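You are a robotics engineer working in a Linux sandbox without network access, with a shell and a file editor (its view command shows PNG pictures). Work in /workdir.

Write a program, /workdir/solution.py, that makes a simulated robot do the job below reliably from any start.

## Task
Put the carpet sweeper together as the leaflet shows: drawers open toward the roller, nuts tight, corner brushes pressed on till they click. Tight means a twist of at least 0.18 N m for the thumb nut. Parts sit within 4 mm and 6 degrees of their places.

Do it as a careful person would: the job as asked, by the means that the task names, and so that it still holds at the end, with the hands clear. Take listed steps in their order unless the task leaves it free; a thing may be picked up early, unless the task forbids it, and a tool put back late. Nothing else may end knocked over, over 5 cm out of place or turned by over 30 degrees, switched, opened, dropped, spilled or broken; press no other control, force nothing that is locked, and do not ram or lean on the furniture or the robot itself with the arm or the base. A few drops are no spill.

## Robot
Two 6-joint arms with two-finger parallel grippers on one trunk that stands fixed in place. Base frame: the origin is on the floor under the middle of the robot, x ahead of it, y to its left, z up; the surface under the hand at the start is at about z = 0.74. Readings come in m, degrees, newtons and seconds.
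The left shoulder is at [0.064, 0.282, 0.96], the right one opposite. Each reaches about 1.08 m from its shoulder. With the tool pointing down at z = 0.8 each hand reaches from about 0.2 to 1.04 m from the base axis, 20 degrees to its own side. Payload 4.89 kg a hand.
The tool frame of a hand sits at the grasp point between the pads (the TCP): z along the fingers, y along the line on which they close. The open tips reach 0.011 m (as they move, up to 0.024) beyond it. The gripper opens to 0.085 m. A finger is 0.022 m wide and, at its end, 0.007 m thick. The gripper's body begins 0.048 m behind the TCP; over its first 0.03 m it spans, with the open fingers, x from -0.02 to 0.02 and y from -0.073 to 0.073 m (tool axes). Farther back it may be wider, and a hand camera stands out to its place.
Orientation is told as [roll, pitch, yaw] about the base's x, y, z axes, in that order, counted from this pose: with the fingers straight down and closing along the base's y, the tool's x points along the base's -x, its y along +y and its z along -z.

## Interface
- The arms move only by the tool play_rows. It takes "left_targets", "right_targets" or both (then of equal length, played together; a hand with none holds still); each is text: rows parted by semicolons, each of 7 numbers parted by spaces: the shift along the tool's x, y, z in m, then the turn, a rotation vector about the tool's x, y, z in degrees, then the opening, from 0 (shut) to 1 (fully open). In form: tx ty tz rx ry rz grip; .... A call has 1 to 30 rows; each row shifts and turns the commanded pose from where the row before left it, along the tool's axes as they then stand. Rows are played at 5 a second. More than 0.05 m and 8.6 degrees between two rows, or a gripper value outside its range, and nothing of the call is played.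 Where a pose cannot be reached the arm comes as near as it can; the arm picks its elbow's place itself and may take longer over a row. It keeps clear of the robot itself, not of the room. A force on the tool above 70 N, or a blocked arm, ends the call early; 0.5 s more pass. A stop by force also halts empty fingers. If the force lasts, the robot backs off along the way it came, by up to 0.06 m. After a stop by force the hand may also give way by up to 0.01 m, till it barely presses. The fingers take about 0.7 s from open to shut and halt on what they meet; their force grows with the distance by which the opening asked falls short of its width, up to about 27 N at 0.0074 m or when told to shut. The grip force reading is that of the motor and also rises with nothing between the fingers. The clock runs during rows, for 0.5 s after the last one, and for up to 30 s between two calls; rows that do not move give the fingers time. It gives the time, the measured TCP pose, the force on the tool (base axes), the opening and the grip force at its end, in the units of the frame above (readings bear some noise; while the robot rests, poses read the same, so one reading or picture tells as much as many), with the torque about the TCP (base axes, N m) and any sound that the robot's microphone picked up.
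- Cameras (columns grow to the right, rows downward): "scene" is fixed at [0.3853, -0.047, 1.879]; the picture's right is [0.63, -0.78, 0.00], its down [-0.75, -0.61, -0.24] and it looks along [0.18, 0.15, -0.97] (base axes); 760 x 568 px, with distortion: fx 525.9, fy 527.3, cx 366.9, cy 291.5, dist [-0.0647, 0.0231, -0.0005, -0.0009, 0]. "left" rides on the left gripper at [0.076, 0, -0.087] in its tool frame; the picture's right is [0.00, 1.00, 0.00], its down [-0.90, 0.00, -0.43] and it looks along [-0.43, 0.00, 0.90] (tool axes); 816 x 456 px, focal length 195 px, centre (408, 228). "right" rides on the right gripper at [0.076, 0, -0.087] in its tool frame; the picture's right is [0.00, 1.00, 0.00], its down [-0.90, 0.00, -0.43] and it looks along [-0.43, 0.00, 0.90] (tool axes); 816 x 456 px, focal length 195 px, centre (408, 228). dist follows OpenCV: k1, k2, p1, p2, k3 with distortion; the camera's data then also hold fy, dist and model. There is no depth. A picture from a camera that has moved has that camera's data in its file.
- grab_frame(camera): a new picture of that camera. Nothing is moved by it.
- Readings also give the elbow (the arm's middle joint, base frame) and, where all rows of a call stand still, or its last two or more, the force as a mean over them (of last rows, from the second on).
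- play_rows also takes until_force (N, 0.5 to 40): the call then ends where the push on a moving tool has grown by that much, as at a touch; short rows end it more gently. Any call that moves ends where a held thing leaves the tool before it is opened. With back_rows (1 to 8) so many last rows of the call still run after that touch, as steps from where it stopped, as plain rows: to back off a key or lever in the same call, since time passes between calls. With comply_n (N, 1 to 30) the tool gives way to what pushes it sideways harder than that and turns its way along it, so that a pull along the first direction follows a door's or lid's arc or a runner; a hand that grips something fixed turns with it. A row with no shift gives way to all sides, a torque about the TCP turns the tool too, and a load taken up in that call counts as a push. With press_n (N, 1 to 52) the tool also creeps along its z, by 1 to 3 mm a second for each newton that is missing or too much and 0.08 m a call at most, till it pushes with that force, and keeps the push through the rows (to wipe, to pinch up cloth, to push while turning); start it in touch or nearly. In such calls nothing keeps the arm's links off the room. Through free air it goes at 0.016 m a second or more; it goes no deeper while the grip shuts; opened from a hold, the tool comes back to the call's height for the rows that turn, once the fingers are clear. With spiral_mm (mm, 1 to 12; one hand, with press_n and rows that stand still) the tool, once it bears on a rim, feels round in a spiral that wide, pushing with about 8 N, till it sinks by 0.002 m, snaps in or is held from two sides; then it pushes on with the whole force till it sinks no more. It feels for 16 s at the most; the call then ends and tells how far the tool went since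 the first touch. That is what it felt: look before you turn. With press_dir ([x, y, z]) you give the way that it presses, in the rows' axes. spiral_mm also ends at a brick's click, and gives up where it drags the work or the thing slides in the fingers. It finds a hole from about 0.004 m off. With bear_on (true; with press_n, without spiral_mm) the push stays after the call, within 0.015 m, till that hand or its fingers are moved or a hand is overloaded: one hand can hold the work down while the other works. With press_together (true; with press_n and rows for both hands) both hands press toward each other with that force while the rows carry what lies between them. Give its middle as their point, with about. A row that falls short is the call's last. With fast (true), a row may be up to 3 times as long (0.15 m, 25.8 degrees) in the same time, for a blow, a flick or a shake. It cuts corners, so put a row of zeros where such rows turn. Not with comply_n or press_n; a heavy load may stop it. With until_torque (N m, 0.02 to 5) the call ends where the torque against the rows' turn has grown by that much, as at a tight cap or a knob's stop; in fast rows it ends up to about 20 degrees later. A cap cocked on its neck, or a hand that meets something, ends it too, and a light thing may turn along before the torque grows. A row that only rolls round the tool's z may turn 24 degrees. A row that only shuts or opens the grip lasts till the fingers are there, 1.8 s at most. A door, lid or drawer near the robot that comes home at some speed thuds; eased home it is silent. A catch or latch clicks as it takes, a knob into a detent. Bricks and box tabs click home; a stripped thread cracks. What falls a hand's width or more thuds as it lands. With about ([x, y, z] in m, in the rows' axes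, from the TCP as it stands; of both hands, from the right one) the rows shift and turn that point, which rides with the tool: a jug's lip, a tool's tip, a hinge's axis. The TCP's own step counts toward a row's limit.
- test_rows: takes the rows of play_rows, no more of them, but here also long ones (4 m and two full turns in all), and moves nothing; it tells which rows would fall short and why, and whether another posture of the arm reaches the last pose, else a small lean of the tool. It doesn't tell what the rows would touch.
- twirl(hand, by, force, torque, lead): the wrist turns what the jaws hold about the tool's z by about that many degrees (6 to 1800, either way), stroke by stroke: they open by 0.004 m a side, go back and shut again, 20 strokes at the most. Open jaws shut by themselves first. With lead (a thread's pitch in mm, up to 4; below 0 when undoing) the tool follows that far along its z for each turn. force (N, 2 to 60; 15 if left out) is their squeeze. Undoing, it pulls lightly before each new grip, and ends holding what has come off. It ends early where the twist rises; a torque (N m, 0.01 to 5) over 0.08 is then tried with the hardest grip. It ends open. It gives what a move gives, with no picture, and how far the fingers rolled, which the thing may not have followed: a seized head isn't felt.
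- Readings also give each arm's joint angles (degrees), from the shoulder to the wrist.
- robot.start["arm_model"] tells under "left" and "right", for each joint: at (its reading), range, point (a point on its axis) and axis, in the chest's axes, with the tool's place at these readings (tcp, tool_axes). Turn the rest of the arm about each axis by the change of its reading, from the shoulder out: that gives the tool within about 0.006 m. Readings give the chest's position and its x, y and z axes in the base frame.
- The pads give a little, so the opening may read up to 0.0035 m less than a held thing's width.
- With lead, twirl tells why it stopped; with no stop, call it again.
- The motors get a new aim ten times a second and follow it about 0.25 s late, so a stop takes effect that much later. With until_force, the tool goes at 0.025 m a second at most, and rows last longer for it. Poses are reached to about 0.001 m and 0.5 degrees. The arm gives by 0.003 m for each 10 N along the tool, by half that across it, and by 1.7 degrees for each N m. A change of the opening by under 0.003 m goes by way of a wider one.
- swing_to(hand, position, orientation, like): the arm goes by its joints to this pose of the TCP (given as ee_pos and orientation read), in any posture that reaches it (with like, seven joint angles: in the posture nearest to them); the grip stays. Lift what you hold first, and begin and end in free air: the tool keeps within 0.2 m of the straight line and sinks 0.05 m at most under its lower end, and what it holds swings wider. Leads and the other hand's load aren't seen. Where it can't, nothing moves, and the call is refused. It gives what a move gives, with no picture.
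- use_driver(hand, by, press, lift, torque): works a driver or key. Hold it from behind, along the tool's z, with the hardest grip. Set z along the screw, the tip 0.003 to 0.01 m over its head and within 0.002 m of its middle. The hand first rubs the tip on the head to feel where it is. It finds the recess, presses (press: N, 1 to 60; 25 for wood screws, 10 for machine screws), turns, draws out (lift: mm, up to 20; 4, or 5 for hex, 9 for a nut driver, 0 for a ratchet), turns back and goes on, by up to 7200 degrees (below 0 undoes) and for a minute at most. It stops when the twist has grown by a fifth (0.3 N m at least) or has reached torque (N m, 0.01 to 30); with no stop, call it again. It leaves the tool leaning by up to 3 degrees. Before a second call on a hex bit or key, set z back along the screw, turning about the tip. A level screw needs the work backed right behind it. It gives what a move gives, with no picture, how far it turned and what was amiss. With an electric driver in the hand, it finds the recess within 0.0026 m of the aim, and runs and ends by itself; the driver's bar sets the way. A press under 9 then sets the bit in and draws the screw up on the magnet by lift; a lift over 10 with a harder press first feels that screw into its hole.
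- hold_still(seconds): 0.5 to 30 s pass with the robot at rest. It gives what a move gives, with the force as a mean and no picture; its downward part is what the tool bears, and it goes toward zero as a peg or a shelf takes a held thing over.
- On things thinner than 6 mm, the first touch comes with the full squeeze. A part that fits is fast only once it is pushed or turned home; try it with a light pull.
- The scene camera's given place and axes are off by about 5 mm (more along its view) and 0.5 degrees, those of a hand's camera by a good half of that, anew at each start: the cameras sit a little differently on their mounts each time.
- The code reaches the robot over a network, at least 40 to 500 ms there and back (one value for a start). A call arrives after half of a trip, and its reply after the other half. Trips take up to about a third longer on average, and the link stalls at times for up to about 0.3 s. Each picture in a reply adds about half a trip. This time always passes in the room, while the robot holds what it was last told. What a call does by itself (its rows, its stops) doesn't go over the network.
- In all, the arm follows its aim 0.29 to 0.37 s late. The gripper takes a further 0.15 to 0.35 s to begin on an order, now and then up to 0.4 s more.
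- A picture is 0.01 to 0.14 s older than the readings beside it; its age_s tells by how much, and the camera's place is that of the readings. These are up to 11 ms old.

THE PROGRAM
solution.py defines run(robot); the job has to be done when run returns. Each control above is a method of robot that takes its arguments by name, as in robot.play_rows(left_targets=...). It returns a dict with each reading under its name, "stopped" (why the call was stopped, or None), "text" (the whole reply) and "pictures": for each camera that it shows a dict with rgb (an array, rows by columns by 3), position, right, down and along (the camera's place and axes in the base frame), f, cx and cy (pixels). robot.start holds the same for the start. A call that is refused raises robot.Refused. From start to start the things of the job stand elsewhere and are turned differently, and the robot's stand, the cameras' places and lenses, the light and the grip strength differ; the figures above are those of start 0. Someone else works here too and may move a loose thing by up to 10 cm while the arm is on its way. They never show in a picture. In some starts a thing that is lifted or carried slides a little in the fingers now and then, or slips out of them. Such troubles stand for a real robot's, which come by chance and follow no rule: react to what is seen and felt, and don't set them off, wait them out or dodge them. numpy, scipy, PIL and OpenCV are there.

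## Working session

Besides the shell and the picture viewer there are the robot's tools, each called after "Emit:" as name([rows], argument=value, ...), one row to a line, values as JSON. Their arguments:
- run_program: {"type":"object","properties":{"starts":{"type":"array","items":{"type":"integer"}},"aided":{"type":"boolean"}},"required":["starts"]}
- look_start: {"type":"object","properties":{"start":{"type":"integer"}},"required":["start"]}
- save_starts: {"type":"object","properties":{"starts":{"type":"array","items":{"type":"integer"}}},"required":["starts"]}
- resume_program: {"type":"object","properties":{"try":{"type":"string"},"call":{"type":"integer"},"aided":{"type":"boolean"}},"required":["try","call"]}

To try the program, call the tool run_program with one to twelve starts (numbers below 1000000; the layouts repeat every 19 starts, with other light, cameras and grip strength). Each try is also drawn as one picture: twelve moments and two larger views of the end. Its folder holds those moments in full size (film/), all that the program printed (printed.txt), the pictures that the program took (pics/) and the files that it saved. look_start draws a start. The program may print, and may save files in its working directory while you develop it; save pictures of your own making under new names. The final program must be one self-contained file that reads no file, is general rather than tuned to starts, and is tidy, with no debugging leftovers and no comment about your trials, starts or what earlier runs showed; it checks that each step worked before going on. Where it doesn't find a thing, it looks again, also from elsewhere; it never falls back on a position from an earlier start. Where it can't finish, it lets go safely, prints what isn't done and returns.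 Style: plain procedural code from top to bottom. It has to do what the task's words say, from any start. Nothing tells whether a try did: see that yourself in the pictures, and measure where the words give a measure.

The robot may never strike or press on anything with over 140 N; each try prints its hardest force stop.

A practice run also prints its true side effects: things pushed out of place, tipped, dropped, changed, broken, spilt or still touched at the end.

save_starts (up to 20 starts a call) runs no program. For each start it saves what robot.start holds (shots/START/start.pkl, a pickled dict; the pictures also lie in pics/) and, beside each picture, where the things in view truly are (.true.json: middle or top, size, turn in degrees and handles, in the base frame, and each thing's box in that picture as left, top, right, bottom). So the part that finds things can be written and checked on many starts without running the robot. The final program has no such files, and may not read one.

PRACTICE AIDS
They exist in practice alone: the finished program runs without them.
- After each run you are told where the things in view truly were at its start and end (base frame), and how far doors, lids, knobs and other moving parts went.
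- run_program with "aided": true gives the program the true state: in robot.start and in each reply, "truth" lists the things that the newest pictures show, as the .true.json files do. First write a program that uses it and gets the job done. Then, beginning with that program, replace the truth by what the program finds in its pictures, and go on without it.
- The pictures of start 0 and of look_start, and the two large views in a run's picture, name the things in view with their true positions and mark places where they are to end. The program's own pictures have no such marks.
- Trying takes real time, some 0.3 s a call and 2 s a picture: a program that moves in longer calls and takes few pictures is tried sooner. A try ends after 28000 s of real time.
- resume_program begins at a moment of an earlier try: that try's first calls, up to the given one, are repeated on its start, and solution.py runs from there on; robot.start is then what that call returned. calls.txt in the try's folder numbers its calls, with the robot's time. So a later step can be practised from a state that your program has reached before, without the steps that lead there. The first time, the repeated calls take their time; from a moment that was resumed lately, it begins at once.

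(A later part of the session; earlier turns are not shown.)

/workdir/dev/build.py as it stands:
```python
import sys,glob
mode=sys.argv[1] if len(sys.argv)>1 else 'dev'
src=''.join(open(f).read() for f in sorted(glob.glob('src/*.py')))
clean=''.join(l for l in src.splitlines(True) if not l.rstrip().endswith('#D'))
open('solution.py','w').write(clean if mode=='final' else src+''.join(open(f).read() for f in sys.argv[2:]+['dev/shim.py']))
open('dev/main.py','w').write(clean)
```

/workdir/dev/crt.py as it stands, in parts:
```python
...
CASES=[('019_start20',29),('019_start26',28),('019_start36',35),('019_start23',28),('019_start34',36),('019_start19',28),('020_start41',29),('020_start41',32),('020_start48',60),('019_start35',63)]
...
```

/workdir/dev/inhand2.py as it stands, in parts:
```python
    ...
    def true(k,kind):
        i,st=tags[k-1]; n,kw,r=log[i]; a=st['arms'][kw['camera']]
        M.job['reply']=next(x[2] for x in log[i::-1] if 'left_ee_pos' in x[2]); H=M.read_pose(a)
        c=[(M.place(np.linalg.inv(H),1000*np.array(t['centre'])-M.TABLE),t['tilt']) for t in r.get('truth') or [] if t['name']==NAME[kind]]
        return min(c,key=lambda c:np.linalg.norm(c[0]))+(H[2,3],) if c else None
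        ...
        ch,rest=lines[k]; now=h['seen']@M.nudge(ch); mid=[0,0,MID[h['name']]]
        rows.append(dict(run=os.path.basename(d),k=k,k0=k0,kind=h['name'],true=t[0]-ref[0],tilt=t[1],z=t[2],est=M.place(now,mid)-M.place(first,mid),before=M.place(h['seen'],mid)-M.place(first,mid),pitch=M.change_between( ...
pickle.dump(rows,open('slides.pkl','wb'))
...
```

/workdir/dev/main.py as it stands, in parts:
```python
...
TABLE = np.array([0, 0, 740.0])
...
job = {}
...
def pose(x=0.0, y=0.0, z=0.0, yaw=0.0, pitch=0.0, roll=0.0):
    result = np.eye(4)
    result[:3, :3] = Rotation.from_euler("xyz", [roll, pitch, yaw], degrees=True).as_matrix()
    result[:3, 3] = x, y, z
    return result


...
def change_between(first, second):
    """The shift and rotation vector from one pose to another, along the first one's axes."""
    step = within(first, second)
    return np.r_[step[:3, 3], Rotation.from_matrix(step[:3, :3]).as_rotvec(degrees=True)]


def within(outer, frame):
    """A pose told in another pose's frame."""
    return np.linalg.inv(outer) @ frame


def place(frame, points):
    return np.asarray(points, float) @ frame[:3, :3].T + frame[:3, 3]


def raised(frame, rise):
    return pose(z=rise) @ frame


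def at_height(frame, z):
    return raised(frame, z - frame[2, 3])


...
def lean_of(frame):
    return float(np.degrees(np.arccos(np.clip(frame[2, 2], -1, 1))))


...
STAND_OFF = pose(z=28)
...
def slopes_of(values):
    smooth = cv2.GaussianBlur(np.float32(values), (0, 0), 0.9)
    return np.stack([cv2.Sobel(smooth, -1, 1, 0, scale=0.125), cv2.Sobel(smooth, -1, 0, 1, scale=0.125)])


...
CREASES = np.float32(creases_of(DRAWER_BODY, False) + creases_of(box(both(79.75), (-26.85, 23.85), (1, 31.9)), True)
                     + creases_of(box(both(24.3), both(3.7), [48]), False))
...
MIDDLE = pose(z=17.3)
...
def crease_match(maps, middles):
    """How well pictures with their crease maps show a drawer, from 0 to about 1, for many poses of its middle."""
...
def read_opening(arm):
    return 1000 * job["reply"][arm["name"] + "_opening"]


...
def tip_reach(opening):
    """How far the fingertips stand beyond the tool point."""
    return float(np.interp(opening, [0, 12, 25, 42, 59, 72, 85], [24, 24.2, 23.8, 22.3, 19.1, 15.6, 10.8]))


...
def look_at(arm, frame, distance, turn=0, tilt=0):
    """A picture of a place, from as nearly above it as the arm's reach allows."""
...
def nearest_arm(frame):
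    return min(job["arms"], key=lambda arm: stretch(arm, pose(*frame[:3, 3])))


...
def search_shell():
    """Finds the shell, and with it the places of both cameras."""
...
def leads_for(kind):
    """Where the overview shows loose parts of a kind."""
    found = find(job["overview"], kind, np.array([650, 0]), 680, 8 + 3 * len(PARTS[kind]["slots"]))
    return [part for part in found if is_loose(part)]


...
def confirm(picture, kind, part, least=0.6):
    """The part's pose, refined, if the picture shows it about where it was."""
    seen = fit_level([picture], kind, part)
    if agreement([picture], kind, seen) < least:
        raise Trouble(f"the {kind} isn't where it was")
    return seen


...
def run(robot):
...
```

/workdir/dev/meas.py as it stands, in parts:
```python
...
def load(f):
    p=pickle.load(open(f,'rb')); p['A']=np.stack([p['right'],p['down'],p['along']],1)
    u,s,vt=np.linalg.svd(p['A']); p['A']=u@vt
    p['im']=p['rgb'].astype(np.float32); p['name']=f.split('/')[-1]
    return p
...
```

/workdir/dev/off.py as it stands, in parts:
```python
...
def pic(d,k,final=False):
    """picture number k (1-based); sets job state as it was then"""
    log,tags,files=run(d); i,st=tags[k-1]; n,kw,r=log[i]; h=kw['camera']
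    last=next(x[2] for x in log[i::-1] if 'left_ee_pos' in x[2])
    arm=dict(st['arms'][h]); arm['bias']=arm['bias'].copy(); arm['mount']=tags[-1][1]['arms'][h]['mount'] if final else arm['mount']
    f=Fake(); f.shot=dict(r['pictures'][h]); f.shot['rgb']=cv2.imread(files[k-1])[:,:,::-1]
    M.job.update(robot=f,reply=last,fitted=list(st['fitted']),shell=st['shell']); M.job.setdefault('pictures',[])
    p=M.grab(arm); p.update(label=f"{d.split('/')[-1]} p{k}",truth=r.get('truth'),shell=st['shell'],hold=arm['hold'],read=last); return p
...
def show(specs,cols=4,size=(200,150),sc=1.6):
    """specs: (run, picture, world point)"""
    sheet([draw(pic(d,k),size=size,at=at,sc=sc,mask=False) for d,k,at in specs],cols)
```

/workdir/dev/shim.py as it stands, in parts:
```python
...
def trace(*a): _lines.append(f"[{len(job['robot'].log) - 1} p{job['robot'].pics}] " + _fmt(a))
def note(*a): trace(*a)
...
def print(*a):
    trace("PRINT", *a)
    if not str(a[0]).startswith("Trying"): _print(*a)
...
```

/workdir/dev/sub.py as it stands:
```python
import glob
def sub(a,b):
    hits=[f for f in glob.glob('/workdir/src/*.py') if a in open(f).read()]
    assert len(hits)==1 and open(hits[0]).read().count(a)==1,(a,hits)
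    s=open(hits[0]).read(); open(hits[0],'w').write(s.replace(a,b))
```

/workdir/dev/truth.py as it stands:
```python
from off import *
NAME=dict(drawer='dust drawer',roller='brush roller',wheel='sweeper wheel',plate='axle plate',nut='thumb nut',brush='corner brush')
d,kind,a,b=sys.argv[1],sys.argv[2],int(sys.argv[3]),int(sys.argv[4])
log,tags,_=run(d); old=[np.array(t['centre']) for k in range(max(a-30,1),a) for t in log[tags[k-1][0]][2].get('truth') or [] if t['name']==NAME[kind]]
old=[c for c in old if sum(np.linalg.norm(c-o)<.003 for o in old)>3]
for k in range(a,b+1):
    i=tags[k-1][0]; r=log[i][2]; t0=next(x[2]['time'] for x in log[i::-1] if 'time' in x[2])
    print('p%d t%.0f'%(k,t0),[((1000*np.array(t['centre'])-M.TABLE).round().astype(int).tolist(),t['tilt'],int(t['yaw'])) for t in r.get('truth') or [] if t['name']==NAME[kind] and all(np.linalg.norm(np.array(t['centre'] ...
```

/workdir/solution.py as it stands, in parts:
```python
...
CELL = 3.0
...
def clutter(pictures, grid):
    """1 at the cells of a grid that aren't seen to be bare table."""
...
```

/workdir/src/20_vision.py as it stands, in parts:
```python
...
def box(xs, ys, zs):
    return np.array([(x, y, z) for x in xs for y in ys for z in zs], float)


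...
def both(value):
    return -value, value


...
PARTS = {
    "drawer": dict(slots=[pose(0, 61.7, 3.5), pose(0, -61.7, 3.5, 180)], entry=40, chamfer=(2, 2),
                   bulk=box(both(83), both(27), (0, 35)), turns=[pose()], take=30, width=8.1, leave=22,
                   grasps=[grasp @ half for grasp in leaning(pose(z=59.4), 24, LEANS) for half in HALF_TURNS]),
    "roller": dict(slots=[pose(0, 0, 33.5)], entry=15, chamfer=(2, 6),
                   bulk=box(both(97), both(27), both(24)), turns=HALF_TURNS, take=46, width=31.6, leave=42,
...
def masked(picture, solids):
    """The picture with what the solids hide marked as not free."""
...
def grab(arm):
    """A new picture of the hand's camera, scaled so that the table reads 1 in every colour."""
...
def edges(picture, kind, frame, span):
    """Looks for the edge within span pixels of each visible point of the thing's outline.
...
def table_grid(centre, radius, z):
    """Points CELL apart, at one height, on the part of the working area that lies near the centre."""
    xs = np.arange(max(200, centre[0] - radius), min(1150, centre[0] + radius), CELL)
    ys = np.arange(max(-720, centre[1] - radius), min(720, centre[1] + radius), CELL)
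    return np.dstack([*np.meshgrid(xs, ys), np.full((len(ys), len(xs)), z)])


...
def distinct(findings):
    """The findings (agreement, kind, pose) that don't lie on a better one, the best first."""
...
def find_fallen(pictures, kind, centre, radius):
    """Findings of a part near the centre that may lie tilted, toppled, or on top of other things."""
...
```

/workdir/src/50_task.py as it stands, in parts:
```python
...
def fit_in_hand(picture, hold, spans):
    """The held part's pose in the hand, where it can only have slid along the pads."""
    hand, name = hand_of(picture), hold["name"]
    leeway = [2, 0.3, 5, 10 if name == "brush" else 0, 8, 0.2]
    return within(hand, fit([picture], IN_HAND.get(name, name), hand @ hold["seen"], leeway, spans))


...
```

```bash
cd /workdir/dev; sed -i "s/tilt=t\[1\],/tilt=t[1]*(h['name'] not in('roller','wheel')),/" inhand2.py; python3 inhand2.py 019 020 021 | grep -v "019_start20" | awk '/^roller/{p=1} p' | cut -c1-150
```

```text
roller 174 calm 70 est x [-0.84 -0.19  0.3   0.75  1.07] z [-2.62 -0.3   0.49  1.85  3.19] pitch [-0.66 -0.3   1.05  4.06  5.67]
    019_start26 89 true [-1.7 -0.9  1. ] 0 est [-0.6 -0.5  1. ] 7.2 rms 1.96 [0.36 0.69 0.67]
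    019_start26 90 true [-3.4 -1.1  0.3] 0 est [-1.  -0.6  1. ] 8.1 rms 0.84 [0.63 0.68 0.65]
    019_start26 108 true [-2.7 -0.2  0.9] 0 est [-0.9 -0.6  0.9] 8.5 rms 2.84 [0.31 0.66 0.66]
    019_start26 111 true [-3.1  0.2  1.5] 0 est [-2.2 -0.5  1.5] 11.3 rms 1.01 [0.61 0.66 0.66]
    019_start26 127 true [-2.2 -0.7  0.4] 0 est [-0.6 -0.5  1.1] 7.4 rms 2.83 [0.34 0.68 0.69]
    019_start26 129 true [-3.3 -0.8  1.2] 0 est [-1.8 -0.3  1.1] 9.9 rms 0.67 [0.65 0.68 0.67]
    019_start26 145 true [-1.8 -0.5  0.7] 0 est [0.3 0.1 0.8] 4.4 rms 1.33 [0.53 0.74 0.72]
    019_start26 147 true [-2.1 -0.5  1.2] 0 est [-0.8 -0.4  1. ] 7.9 rms 1.08 [0.53 0.7  0.7 ]
    019_start26 166 true [-2.2 -1.6  0.5] 0 est [-2.4 -0.5  1.6] 7.1 rms 1.14 [0.57 0.71 0.71]
    019_start26 168 true [-3.3 -1.5  1.2] 0 est [-3.3 -0.9  2.1] 9.0 rms 1.16 [0.48 0.69 0.69]
    019_start26 185 true [-2.   0.2  0.5] 0 est [-1.1 -0.1  1. ] 8.1 rms 1.91 [0.45 0.69 0.7 ]
    019_start26 191 true [-3.7  0.1  1.4] 0 est [-3.6  0.   1.8] 10.3 rms 2.98 [0.65 0.65 0.66]
    019_start26 207 true [-2.   0.2  0.4] 0 est [-0.4 -0.4  0.5] 6.8 rms 0.29 [0.67 0.69 0.68]
    019_start26 222 true [-2.2 -0.7  0.2] 0 est [-0.5 -0.2  0.6] 6.5 rms 2.73 [0.38 0.7  0.71]
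    019_start26 224 true [-1.8 -0.7  1.4] 0 est [-1.  -0.2  1.1] 7.6 rms 1.08 [0.66 0.68 0.69]
    019_start26 240 true [-2.1 -0.8  0.4] 0 est [-0.7 -0.   1.2] 3.1 rms 1.41 [0.55 0.72 0.74]
    019_start26 246 true [-2.9 -0.8  1.2] 0 est [-2.2 -0.3  1.8] 6.5 rms 0.37 [0.71 0.69 0.69]
    019_start36 105 true [-0.1  2.2 -0.2] 0 est [1.4 0.9 0.5] 1.9 rms 2.94 [0.1 0.4 0.5]
    020_start39 46 true [-1.7 -0.   1.1] 0 est [-1.3  0.1  3.3] 6.4 rms 1.83 [0.4  0.76 0.78]
    020_start45 49 true [-2.9  0.7  1.4] 0 est [-1.6 -0.2  3.8] 6.7 rms 2.96 [0.38 0.71 0.76]
    020_start45 50 true [-3.1  0.8  0.7] 0 est [-2.8 -0.2  1.2] 5.8 rms 1.86 [0.4  0.63 0.66]
wheel 176 calm 169 est x [-5.37 -0.4   0.1   0.53  0.81] z [-0.99 -0.6  -0.2   0.5   5.75] pitch [-2.26 -1.12 -0.4   0.1   3.16]
    019_start22 65 true [ 0.9  0.4 -2.5] 0 est [ 0.6  0.1 -3. ] -0.0 rms 0.97 [0.75 0.96 0.96]
    019_start22 72 true [ 0.  -0.2 -5.4] 0 est [ 0.7  0.1 -5.9] -0.2 rms 2.09 [0.67 1.   1.  ]
    019_start34 136 true [ 1.1  0.3 -7.5] 0 est [ 0.8  0.  -7.4] -0.1 rms 2.86 [0.61 0.54 0.88]
    020_start38 64 true [ 0.5  0.6 -6.1] 0 est [ 0.2  0.1 -5.2] 0.4 rms 2.24 [0.42 0.79 0.79]
plate 496 calm 385 est x [-0.24 -0.11  0.09  0.36  0.5 ] z [-0.9  -0.6  -0.3   0.    1.68] pitch [-2.11 -0.3  -0.1   0.1   0.6 ]
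    019_start36 311 true [-0.2 -0.6 -2.8] 2 est [-0.1  0.2 -2.3] -2.5 rms 1.59 [0.54 0.94 0.94]
    019_start36 312 true [-0.2  0.  -3. ] 0 est [ 0.1  0.1 -2.5] -2.5 rms 0.19 [0.95 0.97 0.97]
    019_start36 392 true [-0.3 -0.4 -3. ] 4 est [ 0.3 -0.1 -3.6] -3.5 rms 2.22 [0.43 0.99 0.96]
    019_start36 393 true [ 0.  -0.9 -3.4] 0 est [ 0.3 -0.1 -3.5] -3.7 rms 0.18 [0.98 0.98 0.98]
    019_start36 422 true [ 0.6 -0.  -0.4] 7 est [ 0.4  0.7 -1.6] -3.4 rms 2.64 [0.69 0.72 0.81]
    019_start36 424 true [ 0.5 -0.5  5.7] 8 est [0.6 0.3 4.7] 4.6 rms 5.83 [0.22 0.74 0.89]
    019_start36 425 true [ 0.9 -0.7  5.5] 3 est [0.6 0.3 4.7] 4.9 rms 0.24 [0.92 0.93 0.93]
    019_start36 442 true [ 0.3 -0.   0.6] 6 est [ 0.3  0.6 -1.5] -3.4 rms 2.54 [0.69 0.73 0.87]
    019_start36 443 true [-0.3 -0.5  0.5] 5 est [ 0.4  0.6 -1.6] -3.3 rms 0.29 [0.87 0.87 0.87]
    019_start36 444 true [ 0.4 -0.6  1.1] 5 est [ 0.3  0.5 -0.4] -2.0 rms 0.91 [0.72 0.9  0.9 ]
    019_start36 449 true [ 0.2 -0.7  3.5] 4 est [0.3 0.3 1.5] 0.5 rms 0.66 [0.76 0.88 0.88]
    019_start36 469 true [ 0.7  0.2 -2.9] 3 est [ 0.1 -0.1 -3.3] -3.4 rms 2.2 [0.41 0.97 0.97]
    019_start36 470 true [ 0.   0.  -2.6] 0 est [ 0.2 -0.1 -3.5] -3.3 rms 0.14 [0.96 0.96 0.96]
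    020_start38 77 true [ 0.5  0.1 -5.7] 5 est [ 0.2  0.2 -5.5] -5.5 rms 3.8 [0.27 0.99 0.99]
    020_start38 78 true [ 0.3  0.2 -5.9] 0 est [ 0.2  0.1 -5.5] -5.4 rms 0.14 [0.97 0.97 0.97]
    020_start43 73 true [-0.3  0.  -2.4] 3 est [ 0.  -0.3 -3.3] -3.1 rms 2.32 [0.45 0.98 0.98]
    020_start43 74 true [-0.5 -0.4 -2.1] 0 est [ 0.2 -0.3 -3.3] -3.3 rms 0.23 [0.98 0.99 0.99]
nut 179 calm 142 est x [-1.48 -0.64 -0.43  0.12  0.27] z [-0.36 -0.19  0.49  0.79  2.04] pitch [-2.77 -1.88 -0.2   0.39  0.8 ]
    019_start24 207 true [ 0.1  0.5 -0.2] 3 est [-0.8 -0.1  1.2] -3.1 rms 0.57 [0.96 1.   1.  ]
    019_start24 299 true [-0.2 -0.8 -0.5] 3 est [-0.8 -0.1  1.1] -3.0 rms 0.57 [0.96 1.   1.  ]
    019_start24 339 true [0.4 0.5 0.7] 4 est [-0.  -0.1  0.3] 3.4 rms 0.67 [0.95 1.   1.  ]
    019_start24 340 true [0.2 0.7 1.1] 4 est [-0.1 -0.1  0.3] 3.4 rms 0.66 [0.96 1.   1.  ]
    019_start24 341 true [-0.4  0.1  2.2] 10 est [-1.9 -0.   3.5] -10.0 rms 1.79 [0.62 1.   1.  ]
    019_start24 342 true [0.2 0.4 2.3] 0 est [-2.3  0.   3.9] -11.5 rms 0.42 [0.8  0.85 0.85]
    019_start24 356 true [ 0.1 -0.2  1. ] 12 est [ 1.2 -0.1 -0.5] 12.0 rms 2.56 [0.25 1.   1.  ]
    019_start33 117 true [-0.  -0.5  0.4] 5 est [ 0.7  0.1 -0.6] 3.9 rms 0.81 [0.63 1.   1.  ]
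brush 96 calm 68 est x [-0.69 -0.51  0.01  0.81  1.1 ] z [-1.27 -0.91 -0.    0.63  0.9 ] pitch [-3.1  -1.4   0.    0.8   1.03]
    019_start22 141 true [-0.5 -0.3 -0. ] 5 est [-0.3  0.   0.6] 2.4 rms 0.53 [0.9  0.97 0.95]
    019_start22 149 true [-0.  -0.2 -0.2] 3 est [-0.3  0.   0.2] 1.3 rms 0.18 [0.98 1.   1.  ]
    019_start33 134 true [ 0.4 -0.  -0.2] 3 est [ 0.4  0.  -0.5] 0.6 rms 0.26 [0.95 1.   1.  ]
    019_start36 583 true [0.1 0.8 0.5] 6 est [-0.4  0.1  1.1] -0.1 rms 0.48 [0.92 0.94 0.92]
    020_start38 123 true [0.7 0.9 0.1] 7 est [ 0.2 -0.   0.3] -0.1 rms 0.51 [0.8  0.85 0.84]
    020_start42 104 true [-0.6 -0.5  0.2] 6 est [-0.3 -0.1  0.5] -0.1 rms 0.17 [0.84 0.87 0.87]
```

```bash
cd /workdir/dev; grep -E "p5[2-9]\]|p6[0-9]\]" ../runs/021_start5/trace.txt | cut -c1-140 | head -20; python3 - <<'E'
from off import *
import main
def t(d,k):
    return [(np.round(1000*np.array(t['centre'])-M.TABLE).tolist(),t['tilt'],t['yaw']) for t in run(d)[0][run(d)[1][k-1][0]][2]['truth'] if 'drawer' in t['name']]
print(t('021_start5',55)); print(t('021_start7',112), t('021_start7',115))
for d,k in ('021_start0',68),('021_start0',72),('021_start6',51),('021_start2',61),('021_start2',41),('021_start6',41): print(d,k,t(d,k-1))
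show([('021_start5',k,(682,-151,50)) for k in (54,55,56)]+[('021_start7',k,(792,593,30)) for k in (89,90,91)]+[('021_start0',k,(711,174,27)) for k in (66,67,68)],cols=3,size=(260,190),sc=1.5)
E
grep -E "FORCED|stray|plan|PRINT|width|set down|STOP|suspects" ../runs/021_start7/trace.txt | tail -8 | cut -c1-150
```

```text
[208 p52] confirm drawer [-0. 0.5 0.1] 0.97
[208 p52] held [-0.7 0. -0.7 0. 0. 0. ] [-0. -0.3 0. 0. -0.3 0.1]
[215 p52] FORCED [ 4. -79.5 172.8 3.1 0.1 40.1]
[215 p52] PRINT Trying again: the drawer slipped out of the fingers.
[222 p53] shell [ 0. -0. 0.] 1.00
[231 p56] stray? tilted drawer 0.50 [ 871.6 -179.7 21.3 -89.3 -3. 28.2]
[231 p56] stray? tilted drawer 0.50 [ 703.2 -149.5 30.5 -87.6 -4.7 78.7]
[231 p56] stray? tilted drawer 0.50 [866. -40.2 46.6 89.9 -2.9 143. ]
[240 p59] stray? tilted drawer 0.48 [ 967.8 -100.4 31.7 -89.3 0.8 102.8]
[268 p67] leads drawer [ 803. -130. 0. 90.]
[268 p67] suspects [ 63. 507. 579. 7.] [ 58. 789. -127. 29.] [ 47. 580. 557. 31.] [ 35. 410. 443. 41.] [ 33. 689. 517. 83.]
[([802.0, -132.0, 27.0], 0, -90.0), ([682.0, -151.0, 50.0], 90, 91.0)]
[([870.0, -14.0, 27.0], 0, -91.0), ([972.0, -12.0, 27.0], 134, 90.0)] [([870.0, -14.0, 27.0], 0, -91.0), ([972.0, -12.0, 27.0], 134, 90.0)]
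021_start0 68 [([466.0, -46.0, 27.0], 0, -177.0), ([687.0, 175.0, 27.0], 90, 90.0)]
021_start0 72 [([466.0, -46.0, 27.0], 0, -177.0), ([645.0, 232.0, 27.0], 90, 90.0)]
021_start6 51 [([488.0, 174.0, 27.0], 90, -90.0), ([807.0, 250.0, 24.0], 0, -90.0)]
021_start2 61 [([615.0, 264.0, 24.0], 0, 81.0), ([343.0, 228.0, 27.0], 90, 90.0)]
021_start2 41 [([615.0, 264.0, 24.0], 0, 81.0), ([343.0, 228.0, 27.0], 90, 90.0)]
021_start6 41 [([434.0, 192.0, 27.0], 90, -90.0), ([807.0, 250.0, 24.0], 0, -90.0)]
[504 p116] stray? tilted drawer 0.51 [1054.3 0.3 76.4 -87.8 1.9 142.9]
[504 p116] stray? tilted drawer 0.48 [807.9 127.6 21. 177.5 0.9 59.5]
[504 p116] PRINT Trying again: no hand can take the drawer to its place.
[519 p120] stray? tilted drawer 0.70 [957. -12.8 41.5 89.7 1.1 135.9]
[519 p120] stray? tilted drawer 0.57 [1089.1 -12.2 84.8 83.3 6.1 -140.1]
[519 p120] stray? tilted drawer 0.54 [1010.6 7. 61.4 97.7 -7.7 -33.8]
[519 p120] PRINT Stopped: no hand can take the drawer to its place.
[521 p120] PRINT Not fitted: 1 x drawer, 1 x roller, 4 x wheel, 2 x plate, 2 x nut, 2 x brush
```

View /workdir/v/a.png

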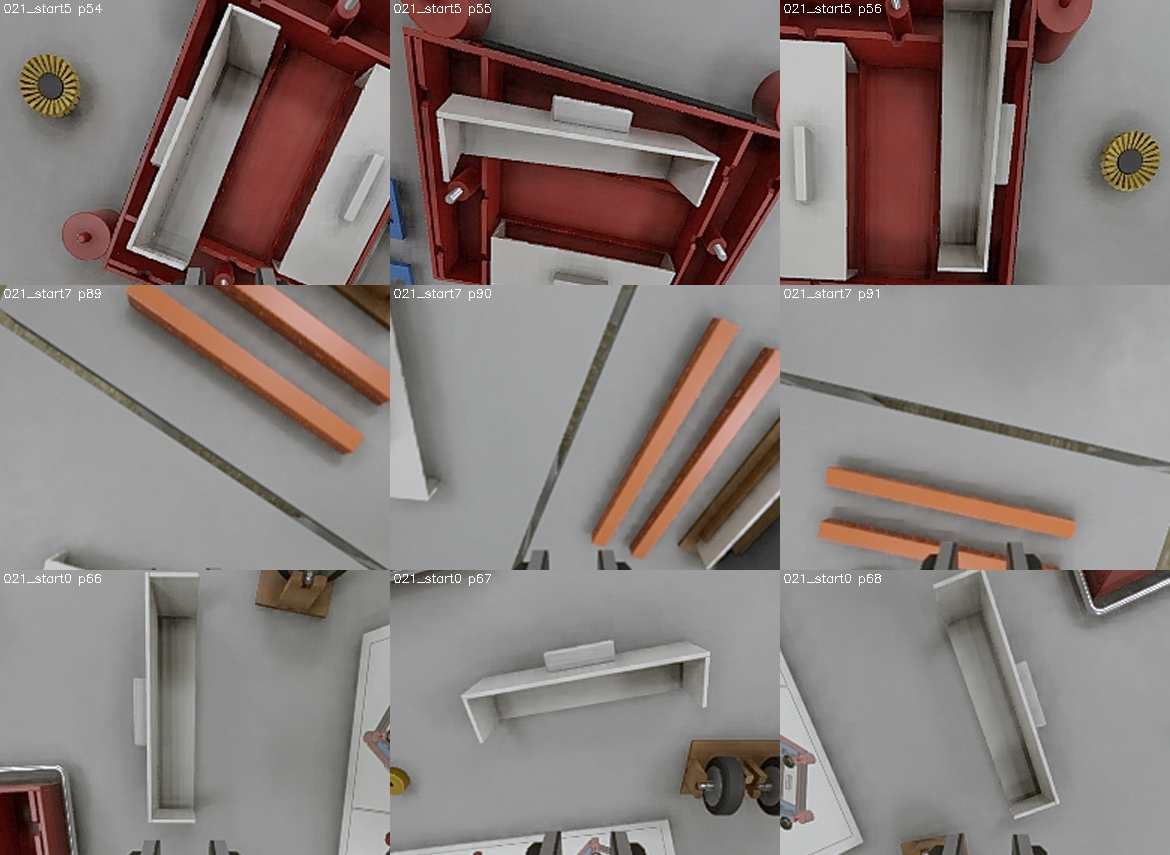

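```bash
cd /workdir/dev; export OMP_NUM_THREADS=1; python3 - <<'E'
from off import *
for s in range(19):
    T={}
    for f in glob.glob(f'/workdir/shots/{s}/**/*.true.json',recursive=True):
        j=json.load(open(f)); j=j if isinstance(j,list) else next(v for v in j.values() if isinstance(v,list))
        for t in j: T[(t['name'],tuple(t.get('centre',t.get('top',[0,0,0]))))]=t
    g=lambda n:[(round(1000*k[1][0]),round(1000*k[1][1])) for k in T if n in k[0]]
    parts=sum((g(n) for n in('drawer','roller','sweeper wheel','axle plate','thumb','corner')),[])
    print(s,'shell',g('shell'),'maxx',max(p[0] for p in parts),'y',min(p[1] for p in parts),max(p[1] for p in parts),'minx',min(p[0] for p in parts),[(k[0],k[1],t['size']) for k,t in T.items() if 'chart' in k[0] or 'leaf' in k[0]])
log,tags,_=run('021_start4')
for i in (186,187,188,291,599,637): print(i,log[i][0],[(log[i][2].get(h+'_ee_pos'),log[i][2].get(h+'_orientation')) for h in ('left','right')])
E
python3 truth.py 021_start4 drawer 44 49
```

```text
0 shell [(462, 27)] maxx 820 y -345 437 minx 407 []
1 shell [(811, 79)] maxx 946 y -363 424 minx 536 []
2 shell [(656, -20)] maxx 793 y -340 371 minx 436 []
3 shell [(648, -8)] maxx 793 y -314 352 minx 377 []
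4 shell [(658, 65)] maxx 795 y -241 473 minx 411 []
5 shell [(751, -133)] maxx 896 y -533 238 minx 533 []
6 shell [(775, -31)] maxx 890 y -366 336 minx 501 []
7 shell [(818, -14)] maxx 946 y -349 438 minx 567 []
8 shell [(636, 29)] maxx 796 y -259 388 minx 352 []
9 shell [(608, 34)] maxx 893 y -383 449 minx 494 []
10 shell [(819, -131)] maxx 946 y -512 401 minx 601 []
11 shell [(704, -74)] maxx 846 y -503 288 minx 494 []
12 shell [(711, 29)] maxx 854 y -345 439 minx 395 []
13 shell [(425, -32)] maxx 867 y -365 364 minx 429 [('sweeper leaflet', (0.941, -0.073, 0.873), [0.42, 0.193, 0.265])]
14 shell [(746, -60)] maxx 890 y -467 292 minx 516 []
15 shell [(718, -21)] maxx 818 y -361 357 minx 485 []
16 shell [(718, 30)] maxx 844 y -263 400 minx 465 []
17 shell [(758, -21)] maxx 896 y -348 338 minx 505 []
18 shell [(518, -35)] maxx 840 y -355 401 minx 519 []
186 play_rows [([0.3476, -0.0398, 0.9035], [0.1, 0.1, -88.0]), ([0.4303, -0.4809, 1.041], [-0.1, 0.2, 0.0])]
187 test_rows [(None, None), (None, None)]
188 play_rows [([0.3684, 0.1266, 0.9177], [-0.2, 0.0, 88.9]), ([0.4315, -0.4813, 1.0406], [-0.1, 0.2, -0.1])]
291 play_rows [([0.43, 0.4795, 1.0393], [-0.1, -0.1, 0.0]), ([0.9424, -0.5535, 0.9051], [16.7, 12.7, -87.0])]
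599 play_rows [([0.4283, 0.4812, 1.0389], [-0.1, 0.0, 0.1]), ([0.9407, -0.3708, 0.9043], [16.3, 12.2, -76.1])]
637 play_rows [([0.4302, 0.4803, 1.0416], [0.2, 0.1, -0.1]), ([0.9319, -0.4348, 0.9116], [3.2, 15.4, -83.5])]
p44 t459 []
p45 t464 []
p46 t486 [([331, -106, -717], 151, 145)]
p47 t490 [([331, -106, -717], 151, 145)]
p48 t496 [([331, -106, -717], 151, 145)]
p49 t500 [([331, -106, -717], 151, 145)]
```

```bash
cd /workdir/dev; export OMP_NUM_THREADS=1; cat > cre.py <<'E'
"""components of the crease match at logged findings"""
from off import *
from main import *
import main,re
def cmap(picture, blur, level):
    image = picture["image"]; lo=np.minimum(np.minimum(image[...,0],image[...,1]),image[...,2]); hi=np.maximum(np.maximum(image[...,0],image[...,1]),image[...,2])
    across, down = slopes_of(lo)
    white = np.float32((lo > level) & (lo > .75*hi))
    scale = cv2.dilate(white, np.ones((5, 5))) / (across ** 2 + down ** 2 + 0.015 ** 2)
    ways = np.dstack([(across ** 2 - down ** 2) * scale, 2 * across * down * scale])
    return np.float32(np.dstack([cv2.GaussianBlur(ways, (0, 0), blur), white, picture["free"]]))
ALL=CREASES.copy()
def one(a):
    d,k,L=a; P=[pic(d,j) for j in (k-2,k-1,k)]
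    T={tuple(t['centre']):t for p in P for t in p['truth'] if t['name']=='dust drawer'}
    T=[(1000*np.array(t['centre'])-TABLE,t['tilt']) for t in T.values()]
    out=[]; maps={l:[(p,cmap(p,.7,l)) for p in P] for l in (.5,.33)}
    for s,f in L:
        e,tilt=min([(np.linalg.norm(place(f,[0,0,24])-t),abs(tl-lean_of(f))) for t,tl in T]+[(999,0)]); row=[]
        for l in .5,.33:
            for sel in (ALL[:,3]>-1),(ALL[:,3]>0),(ALL[:,3]==0):
                main.CREASES=ALL[sel]; row.append(crease_match(maps[l],(f@MIDDLE)[None])[0])
        out.append((d,k,s,e<8 and tilt<15,lean_of(f),*row))
    return out
if __name__=='__main__':
    jobs=[]
    for d in sorted(glob.glob('/workdir/runs/021_*')):
        G={}
        for m in re.finditer(r'p(\d+)\] stray\? tilted drawer (\S+) \[(.*?)\]',open(d+'/trace.txt').read()):
            G.setdefault(int(m.group(1)),[]).append((float(m.group(2)),pose(*np.array(m.group(3).split(),float))))
        jobs+=[(os.path.basename(d),k,L) for k,L in G.items()][:14]
    jobs.append(('021_start5',56,[(0,pose(682,-151,50,y,0,r)@pose(z=-24)) for y in(91,-89) for r in (90,-90)]))
    from multiprocessing import Pool
    cv2.setNumThreads(1)
    with Pool(2) as p: R=sum(p.map(one,jobs),[])
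    pickle.dump(R,open('cre.pkl','wb'))
    print(*[np.array(r[5:]) for r in R[-4:]],sep='\n'); R=R[:-4]
    A=np.array([r[5:] for r in R]); ok=np.array([r[3] for r in R]); print(ok.sum(),(~ok).sum())
    for name,v in dict(all5=A[:,0],long5=A[:,1],short5=A[:,2],all3=A[:,3],geo5=np.sqrt(np.maximum(A[:,1]*A[:,2],0)),geo3=np.sqrt(np.maximum(A[:,4]*A[:,5],0)),short3=A[:,5]).items():
        print(name,'true',np.sort(v[ok])[:6],np.median(v[ok]).round(2),'false',np.sort(v[~ok])[-6:])
E
time python3 cre.py
```

```text
[0.09 0.1  0.02 0.1  0.12 0.01]
[0.43 0.46 0.23 0.47 0.51 0.26]
[0.3  0.3  0.15 0.38 0.38 0.19]
[ 0.11  0.15  0.01  0.13  0.18 -0.  ]
70 111
all5 true [0.58 0.65 0.68 0.69 0.69 0.7 ] 0.84 false [0.62 0.63 0.63 0.64 0.65 0.65]
long5 true [0.62 0.68 0.69 0.69 0.72 0.72] 0.85 false [0.72 0.73 0.74 0.74 0.74 0.74]
short5 true [0.35 0.35 0.36 0.42 0.45 0.45] 0.56 false [0.32 0.35 0.36 0.36 0.37 0.38]
all3 true [0.63 0.7  0.73 0.74 0.75 0.76] 0.85 false [0.62 0.63 0.63 0.64 0.65 0.65]
geo5 true [0.47 0.5  0.5  0.56 0.58 0.58] 0.69 false [0.42 0.44 0.44 0.45 0.49 0.49]
geo3 true [0.51 0.51 0.56 0.6  0.63 0.64] 0.7 false [0.43 0.44 0.44 0.45 0.49 0.49]
short3 true [0.35 0.38 0.42 0.48 0.48 0.5 ] 0.57 false [0.32 0.35 0.36 0.36 0.37 0.38]
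real	0m13.126s
user	0m22.882s
sys	0m2.091s
```

```bash
cd /workdir; PYTHONPATH=dev python3 - <<'E'
from sub import sub
sub('''    """Points on a box's edges. Each row also tells the edge's direction, the box that may hide it, and if it is inside."""
''','''    """Points on a box's edges, each with the edge's direction, the box that may hide it, and whether it lies inside.

    The short edges, which tell a drawer from other long things, count twice.
    """
''')
sub('''                rows += [[*(first + side * (index + 0.5) / count), *np.sign(side), *bounds, inside] for index in range(count)]''',
'''                way = np.sign(side) * [1, 2, 2]
                rows += [[*(first + side * (index + 0.5) / count), *way, *bounds, inside] for index in range(count)]''')
sub('''    image = picture["image"]
    across, down = slopes_of(image.min(2))
    white = np.float32((image.min(2) > 0.5) & (np.ptp(image, axis=2) < 0.25 * image.max(2)))
''','''    least, most = (bound.reduce(cv2.split(picture["image"])) for bound in (np.minimum, np.maximum))
    across, down = slopes_of(least)
    white = np.float32(least > np.maximum(0.33, 0.72 * most))
''')
E
python3 dev/build.py dev; cd dev; export OMP_NUM_THREADS=1; cat > crt2.py <<'E'
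from crt import *
from multiprocessing import Pool
cv2.setNumThreads(1)
with Pool(2) as p:
    for r,x in p.imap(one,[('021_start5',56)]*3+[('021_start7',91),('021_start7',116),('021_start1',33),('021_start1',36),('021_start0',60),('021_start0',73),('021_start0',76),('021_start6',92),('021_start4',36),('021_start4',55),CASES[2],CASES[2],CASES[1],CASES[8],CASES[0]]): print(r)
E
python3 crt2.py
```

```text
021_start5 p56 20s: [z27 t0: 0.00 e2 r0 p-1; 0.00 e2 r0 p-1; 0.00 e2 r3 p-0;] [z50 t90: 0.86 e1 r-91 p15; 0.71 e6 r90 p-12;] false 0.50
021_start5 p56 19s: [z27 t0: 0.00 e2 r0 p-0; 0.00 e2 r3 p-0;] [z50 t90: 0.86 e1 r-91 p15; 0.67 e18 r92 p-2; 0.67 e18 r92 p-2;] false 0.50
021_start5 p56 25s: [z27 t0: 0.00 e2 r3 p-0; 0.00 e2 r3 p-0;] [z50 t90: 0.86 e1 r-91 p15; 0.71 e6 r90 p-12;] false 0.50
021_start7 p91 28s: [z24 t0: 0.87 e0 r-0 p0; 0.87 e0 r-0 p0; 0.82 e1 r-2 p-1;] false 0.58
021_start7 p116 26s: [z27 t0: 0.00 e1 r0 p-0; 0.00 e1 r-0 p0; 0.00 e1 r0 p-0;] [z27 t134: 0.77 e1 r134 p1; 0.77 e1 r134 p1; 0.77 e1 r134 p1;] false 0.38
021_start1 p33 29s: [z24 t0: 0.98 e0 r2 p-0; 0.97 e0 r2 p-0; 0.97 e0 r2 p-0;] false 0.60
021_start1 p36 23s: false 0.50
021_start0 p60 15s: [z27 t0: 0.00 e1 r0 p-0; 0.00 e1 r0 p-0; 0.00 e2 r-3 p0;] [z27 t90: 0.78 e1 r-91 p-0; 0.78 e1 r-91 p-0; 0.78 e1 r-91 p-0;] false 0.00
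021_start0 p73 17s: [z27 t90: 0.79 e2 r-89 p-1; 0.71 e13 r93 p1; 0.67 e2 r84 p0;] false 0.49
021_start0 p76 18s: [z27 t90: 0.81 e1 r-91 p0; 0.74 e3 r88 p-0; 0.74 e3 r88 p-0;] false 0.55
021_start6 p92 15s: false 0.53
021_start4 p36 12s: [z27 t90: 0.86 e1 r-91 p2; 0.86 e1 r-92 p2;] false 0.63
021_start4 p55 16s: [z24 t0: 0.89 e1 r0 p-0; 0.88 e1 r0 p-0; 0.88 e1 r0 p-0;] false 0.38
019_start36 p35 17s: [z51 t133: 0.87 e1 r-132 p15; 0.87 e2 r-131 p15; 0.87 e1 r-132 p15;] [z27 t0: 0.00 e2 r-5 p0; 0.00 e0 r0 p1; 0.00 e2 r-5 p0;] false 0.49
019_start36 p35 17s: [z51 t133: 0.87 e1 r-131 p15; 0.87 e2 r-132 p15; 0.87 e1 r-131 p15;] [z27 t0: 0.00 e0 r0 p0; 0.00 e2 r-5 p0; 0.00 e2 r-5 p0;] false 0.45
019_start26 p28 16s: [z36 t170: 0.91 e1 r-175 p8; 0.91 e1 r-175 p8;] false 0.50
020_start48 p60 17s: [z23 t151: 0.84 e0 r-149 p1; 0.84 e0 r-149 p1; 0.84 e0 r-149 p1;] [z27 t0: 0.00 e2 r3 p0; 0.00 e2 r3 p0; 0.00 e6 r-141 p-4;] false 0.59
019_start20 p29 17s: [z48 t89: 0.88 e1 r-90 p13; 0.65 e20 r80 p1; 0.64 e18 r80 p2;] false 0.49
```

```bash
cd /workdir; PYTHONPATH=dev python3 - <<'E'
from sub import sub
sub("return 1.2 * sums[0]","return 1.1 * sums[0]")
sub("extra=12","extra=25")
sub('''    trace("in hand", name, change_between(hold["seen"], seen), np.sqrt(np.mean(shifts ** 2)), before, *shares, read_opening(arm))  #D
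    if max(shares) > max(before + 0.07, 0.65) and np.mean(shifts ** 2) > 0.8 ** 2:
        note("slid", hold["name"], change_between(hold["seen"], seen))  #D
        hold["part"], hold["seen"] = seen @ within(hold["seen"], hold["part"]), seen
''','''    part = seen @ hold["offset"]
    rise = place(part @ np.linalg.inv(hold["first"]), PADS)[2] - PADS[2]
    trace("in hand", name, change_between(hold["seen"], seen), np.sqrt(np.mean(shifts ** 2)), before, *shares, read_opening(arm), rise)  #D
    if max(shares) > max(before + 0.07, 0.65) and np.mean(shifts ** 2) > (0.8 if rise < 1 else 2.5) ** 2:
        note("slid", hold["name"], change_between(hold["seen"], seen))  #D
        hold["part"], hold["seen"] = raised(part, -max(rise, 0)), seen
''')
sub('''    """Takes a picture, notes any sliding of the held part, and returns the picture with that part masked."""
''','''    """Takes a picture, notes if the held part has slid down or turned, and returns the picture with that part masked."""
''')
sub('''    hold = dict(name=name, origin=hand @ held, grasp=grasp, part=held, seen=held, width=width, dropped=False)
    hold["seen"] = fit_in_hand(picture, hold, (3, 2, 1.5, 1.5)) if in_view else held
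''','''    hold = dict(name=name, origin=hand @ held, grasp=grasp, first=held, part=held, seen=held, width=width, dropped=False)
    hold["seen"] = fit_in_hand(picture, hold, (3, 2, 1.5, 1.5)) if in_view else held
    hold["offset"] = within(hold["seen"], held)
''')
sub('''CAMERA_EDGE = -100, 0, 90
''','''CAMERA_EDGE = -100, 0, 90
PADS = 0, 0, -15
''')
sub('''    target = raised(target, max(arm["hold"]["part"][2, 3] + tip_reach(arm["hold"]["width"]), 0))
''','''    tips = place(np.linalg.inv(arm["hold"]["part"]), box(both(10), [0], [-tip_reach(arm["hold"]["width"])]))
    target = raised(target, max(-tips[:, 2].min(), 0))
''')
sub('''    before = part @ grasp @ STAND_OFF
''','''    job["failed_grips"].append(part @ grasp)
    before = part @ grasp @ STAND_OFF
''')
sub('''    part = confirm(grab(arm), name, part) if in_view else part
    job["failed_grips"].append(part @ grasp)
''','''    part = confirm(grab(arm), name, part) if in_view else part
''')
sub("grid = table_grid(np.array([600, 0]), 330, 0)","grid = table_grid(np.array([700, 0]), 320, 0)")
sub('''    pictures = [look_at(nearest_arm(near), at_height(near, 30), 235, turn, tilt) for turn, tilt in views]
''','''    middle = pose(min(near[0, 3], job["back"]), near[1, 3], 30)
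    pictures = [look_at(nearest_arm(near), middle, 235, turn, tilt) for turn, tilt in views]
''')
sub('''        found = distinct(find_fallen(job["overview"], kind, np.array([650, 0]), 680))
''','''        found = distinct(find_fallen(job["overview"], kind, np.array([650, 0]), 680))
        found = [finding for finding in found if finding[2][0, 3] < job["back"] + 100]
''')
sub('''def add_leads(parts):''','''def back_line():
    """How far out a hand may go to look around: tall things stand just behind the wheels and the shell."""
    return max(np.median([wheel[0, 3] for wheel in leads_for("wheel")] or [0]), job["shell"][0, 3] + 110) - 30


def add_leads(parts):''')
sub('''        search_shell()
        for kind in PARTS:''','''        search_shell()
        job["back"] = back_line()
        for kind in PARTS:''')
E
grep -n "failed_grips" src/*.py; sed -n '/^def free_spots/,/^def stopover/p' src/50_task.py; python3 - <<'E'
import sys; sys.path.insert(0,'/workdir/dev')
import pickle,numpy as np
R=pickle.load(open('/workdir/dev/slides.pkl','rb'))
for r in R:
    if r['kind'] in('nut','wheel','brush','plate') and np.linalg.norm(r['true'])<1.5 and r['tilt']<2 and r['rms']>.8 and max(r['shares'][1:])>max(r['shares'][0]+.07,.65): print(r['run'],r['k'],r['kind'],r['est'].round(1),round(r['pitch'],1),r['rms'],r['shares'])
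E
```

```text
src/50_task.py:40:        failures = sum(apart(hand, grip) < 6 and abs(hand[:3, 1] @ grip[:3, 1]) > 0.85 for grip in job["failed_grips"])
src/50_task.py:136:    job["failed_grips"].append(part @ grasp)
src/50_task.py:147:    job["failed_grips"].pop()
src/50_task.py:418:    job.update(leads=leads_for(kind), suspects=[], failed_grips=[], searches=0, carrying_height=CARRYING_HEIGHT)
def free_spots(arm, kind):
    """Poses on the bare table, near the shell, at which a part can be left."""
    grid = table_grid(np.array([700, 0]), 320, 0)
    roomiest = np.unravel_index(free_room(job["overview"], grid).argmax(), grid.shape[:2])
    room = free_room([look_at(arm, pose(*grid[roomiest]), 330)], grid)[::6, ::6]
    needed = np.linalg.norm(PARTS[kind]["bulk"][:, :2], axis=1).max() + 45
    spots = grid[::6, ::6][room > min(needed, room.max() - 12)]
    spots = sorted(spots, key=lambda spot: np.linalg.norm(spot - job["shell"][:3, 3]))[:20:2]
    return [pose(*spot[:2], LOOKS[kind]["rests"][-1], yaw) for spot in spots for yaw in (0, 90, -90)]


def stopover(kind, takings, slot=None):
019_start21 131 wheel [-0.7 -0.2 -0.6] -0.2 0.83 [0.69 0.92 0.92]
```

```bash
cd /workdir; PYTHONPATH=dev python3 - <<'E'
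from sub import sub
sub("grid = table_grid(np.array([700, 0]), 320, 0)","grid = table_grid(np.array([600, 0]), 330, 0)")
sub('''    """How far around each cell of a grid the table is seen to be bare."""
    return CELL * cv2.distanceTransform(np.pad(1 - clutter(pictures, grid), 1), cv2.DIST_L2, 5)[1:-1, 1:-1]
''','''    """How far around each cell of a grid the table is seen to be bare; cells close to the robot don't count."""
    room = CELL * cv2.distanceTransform(np.pad(1 - clutter(pictures, grid), 1), cv2.DIST_L2, 5)[1:-1, 1:-1]
    return room * (grid[..., 0] > 385)
''')
E
python3 dev/build.py final; python3 -m pyflakes solution.py 2>&1 | head; python3 dev/build.py dev; awk 'length>130' solution.py | grep -v "#D" | head -20
```

```text
python3.13: No module named pyflakes
                _tags.append((len(s.log) - 1, {'shell': job.get('shell'), 'fitted': list(job['fitted']), 'arms': {a['name']: {k: (dict(v) if isinstance(v, dict) else np.copy(v) if isinstance(v, np.ndarray) else v) for k, v in a.items()} for a in job['arms']}}))
```

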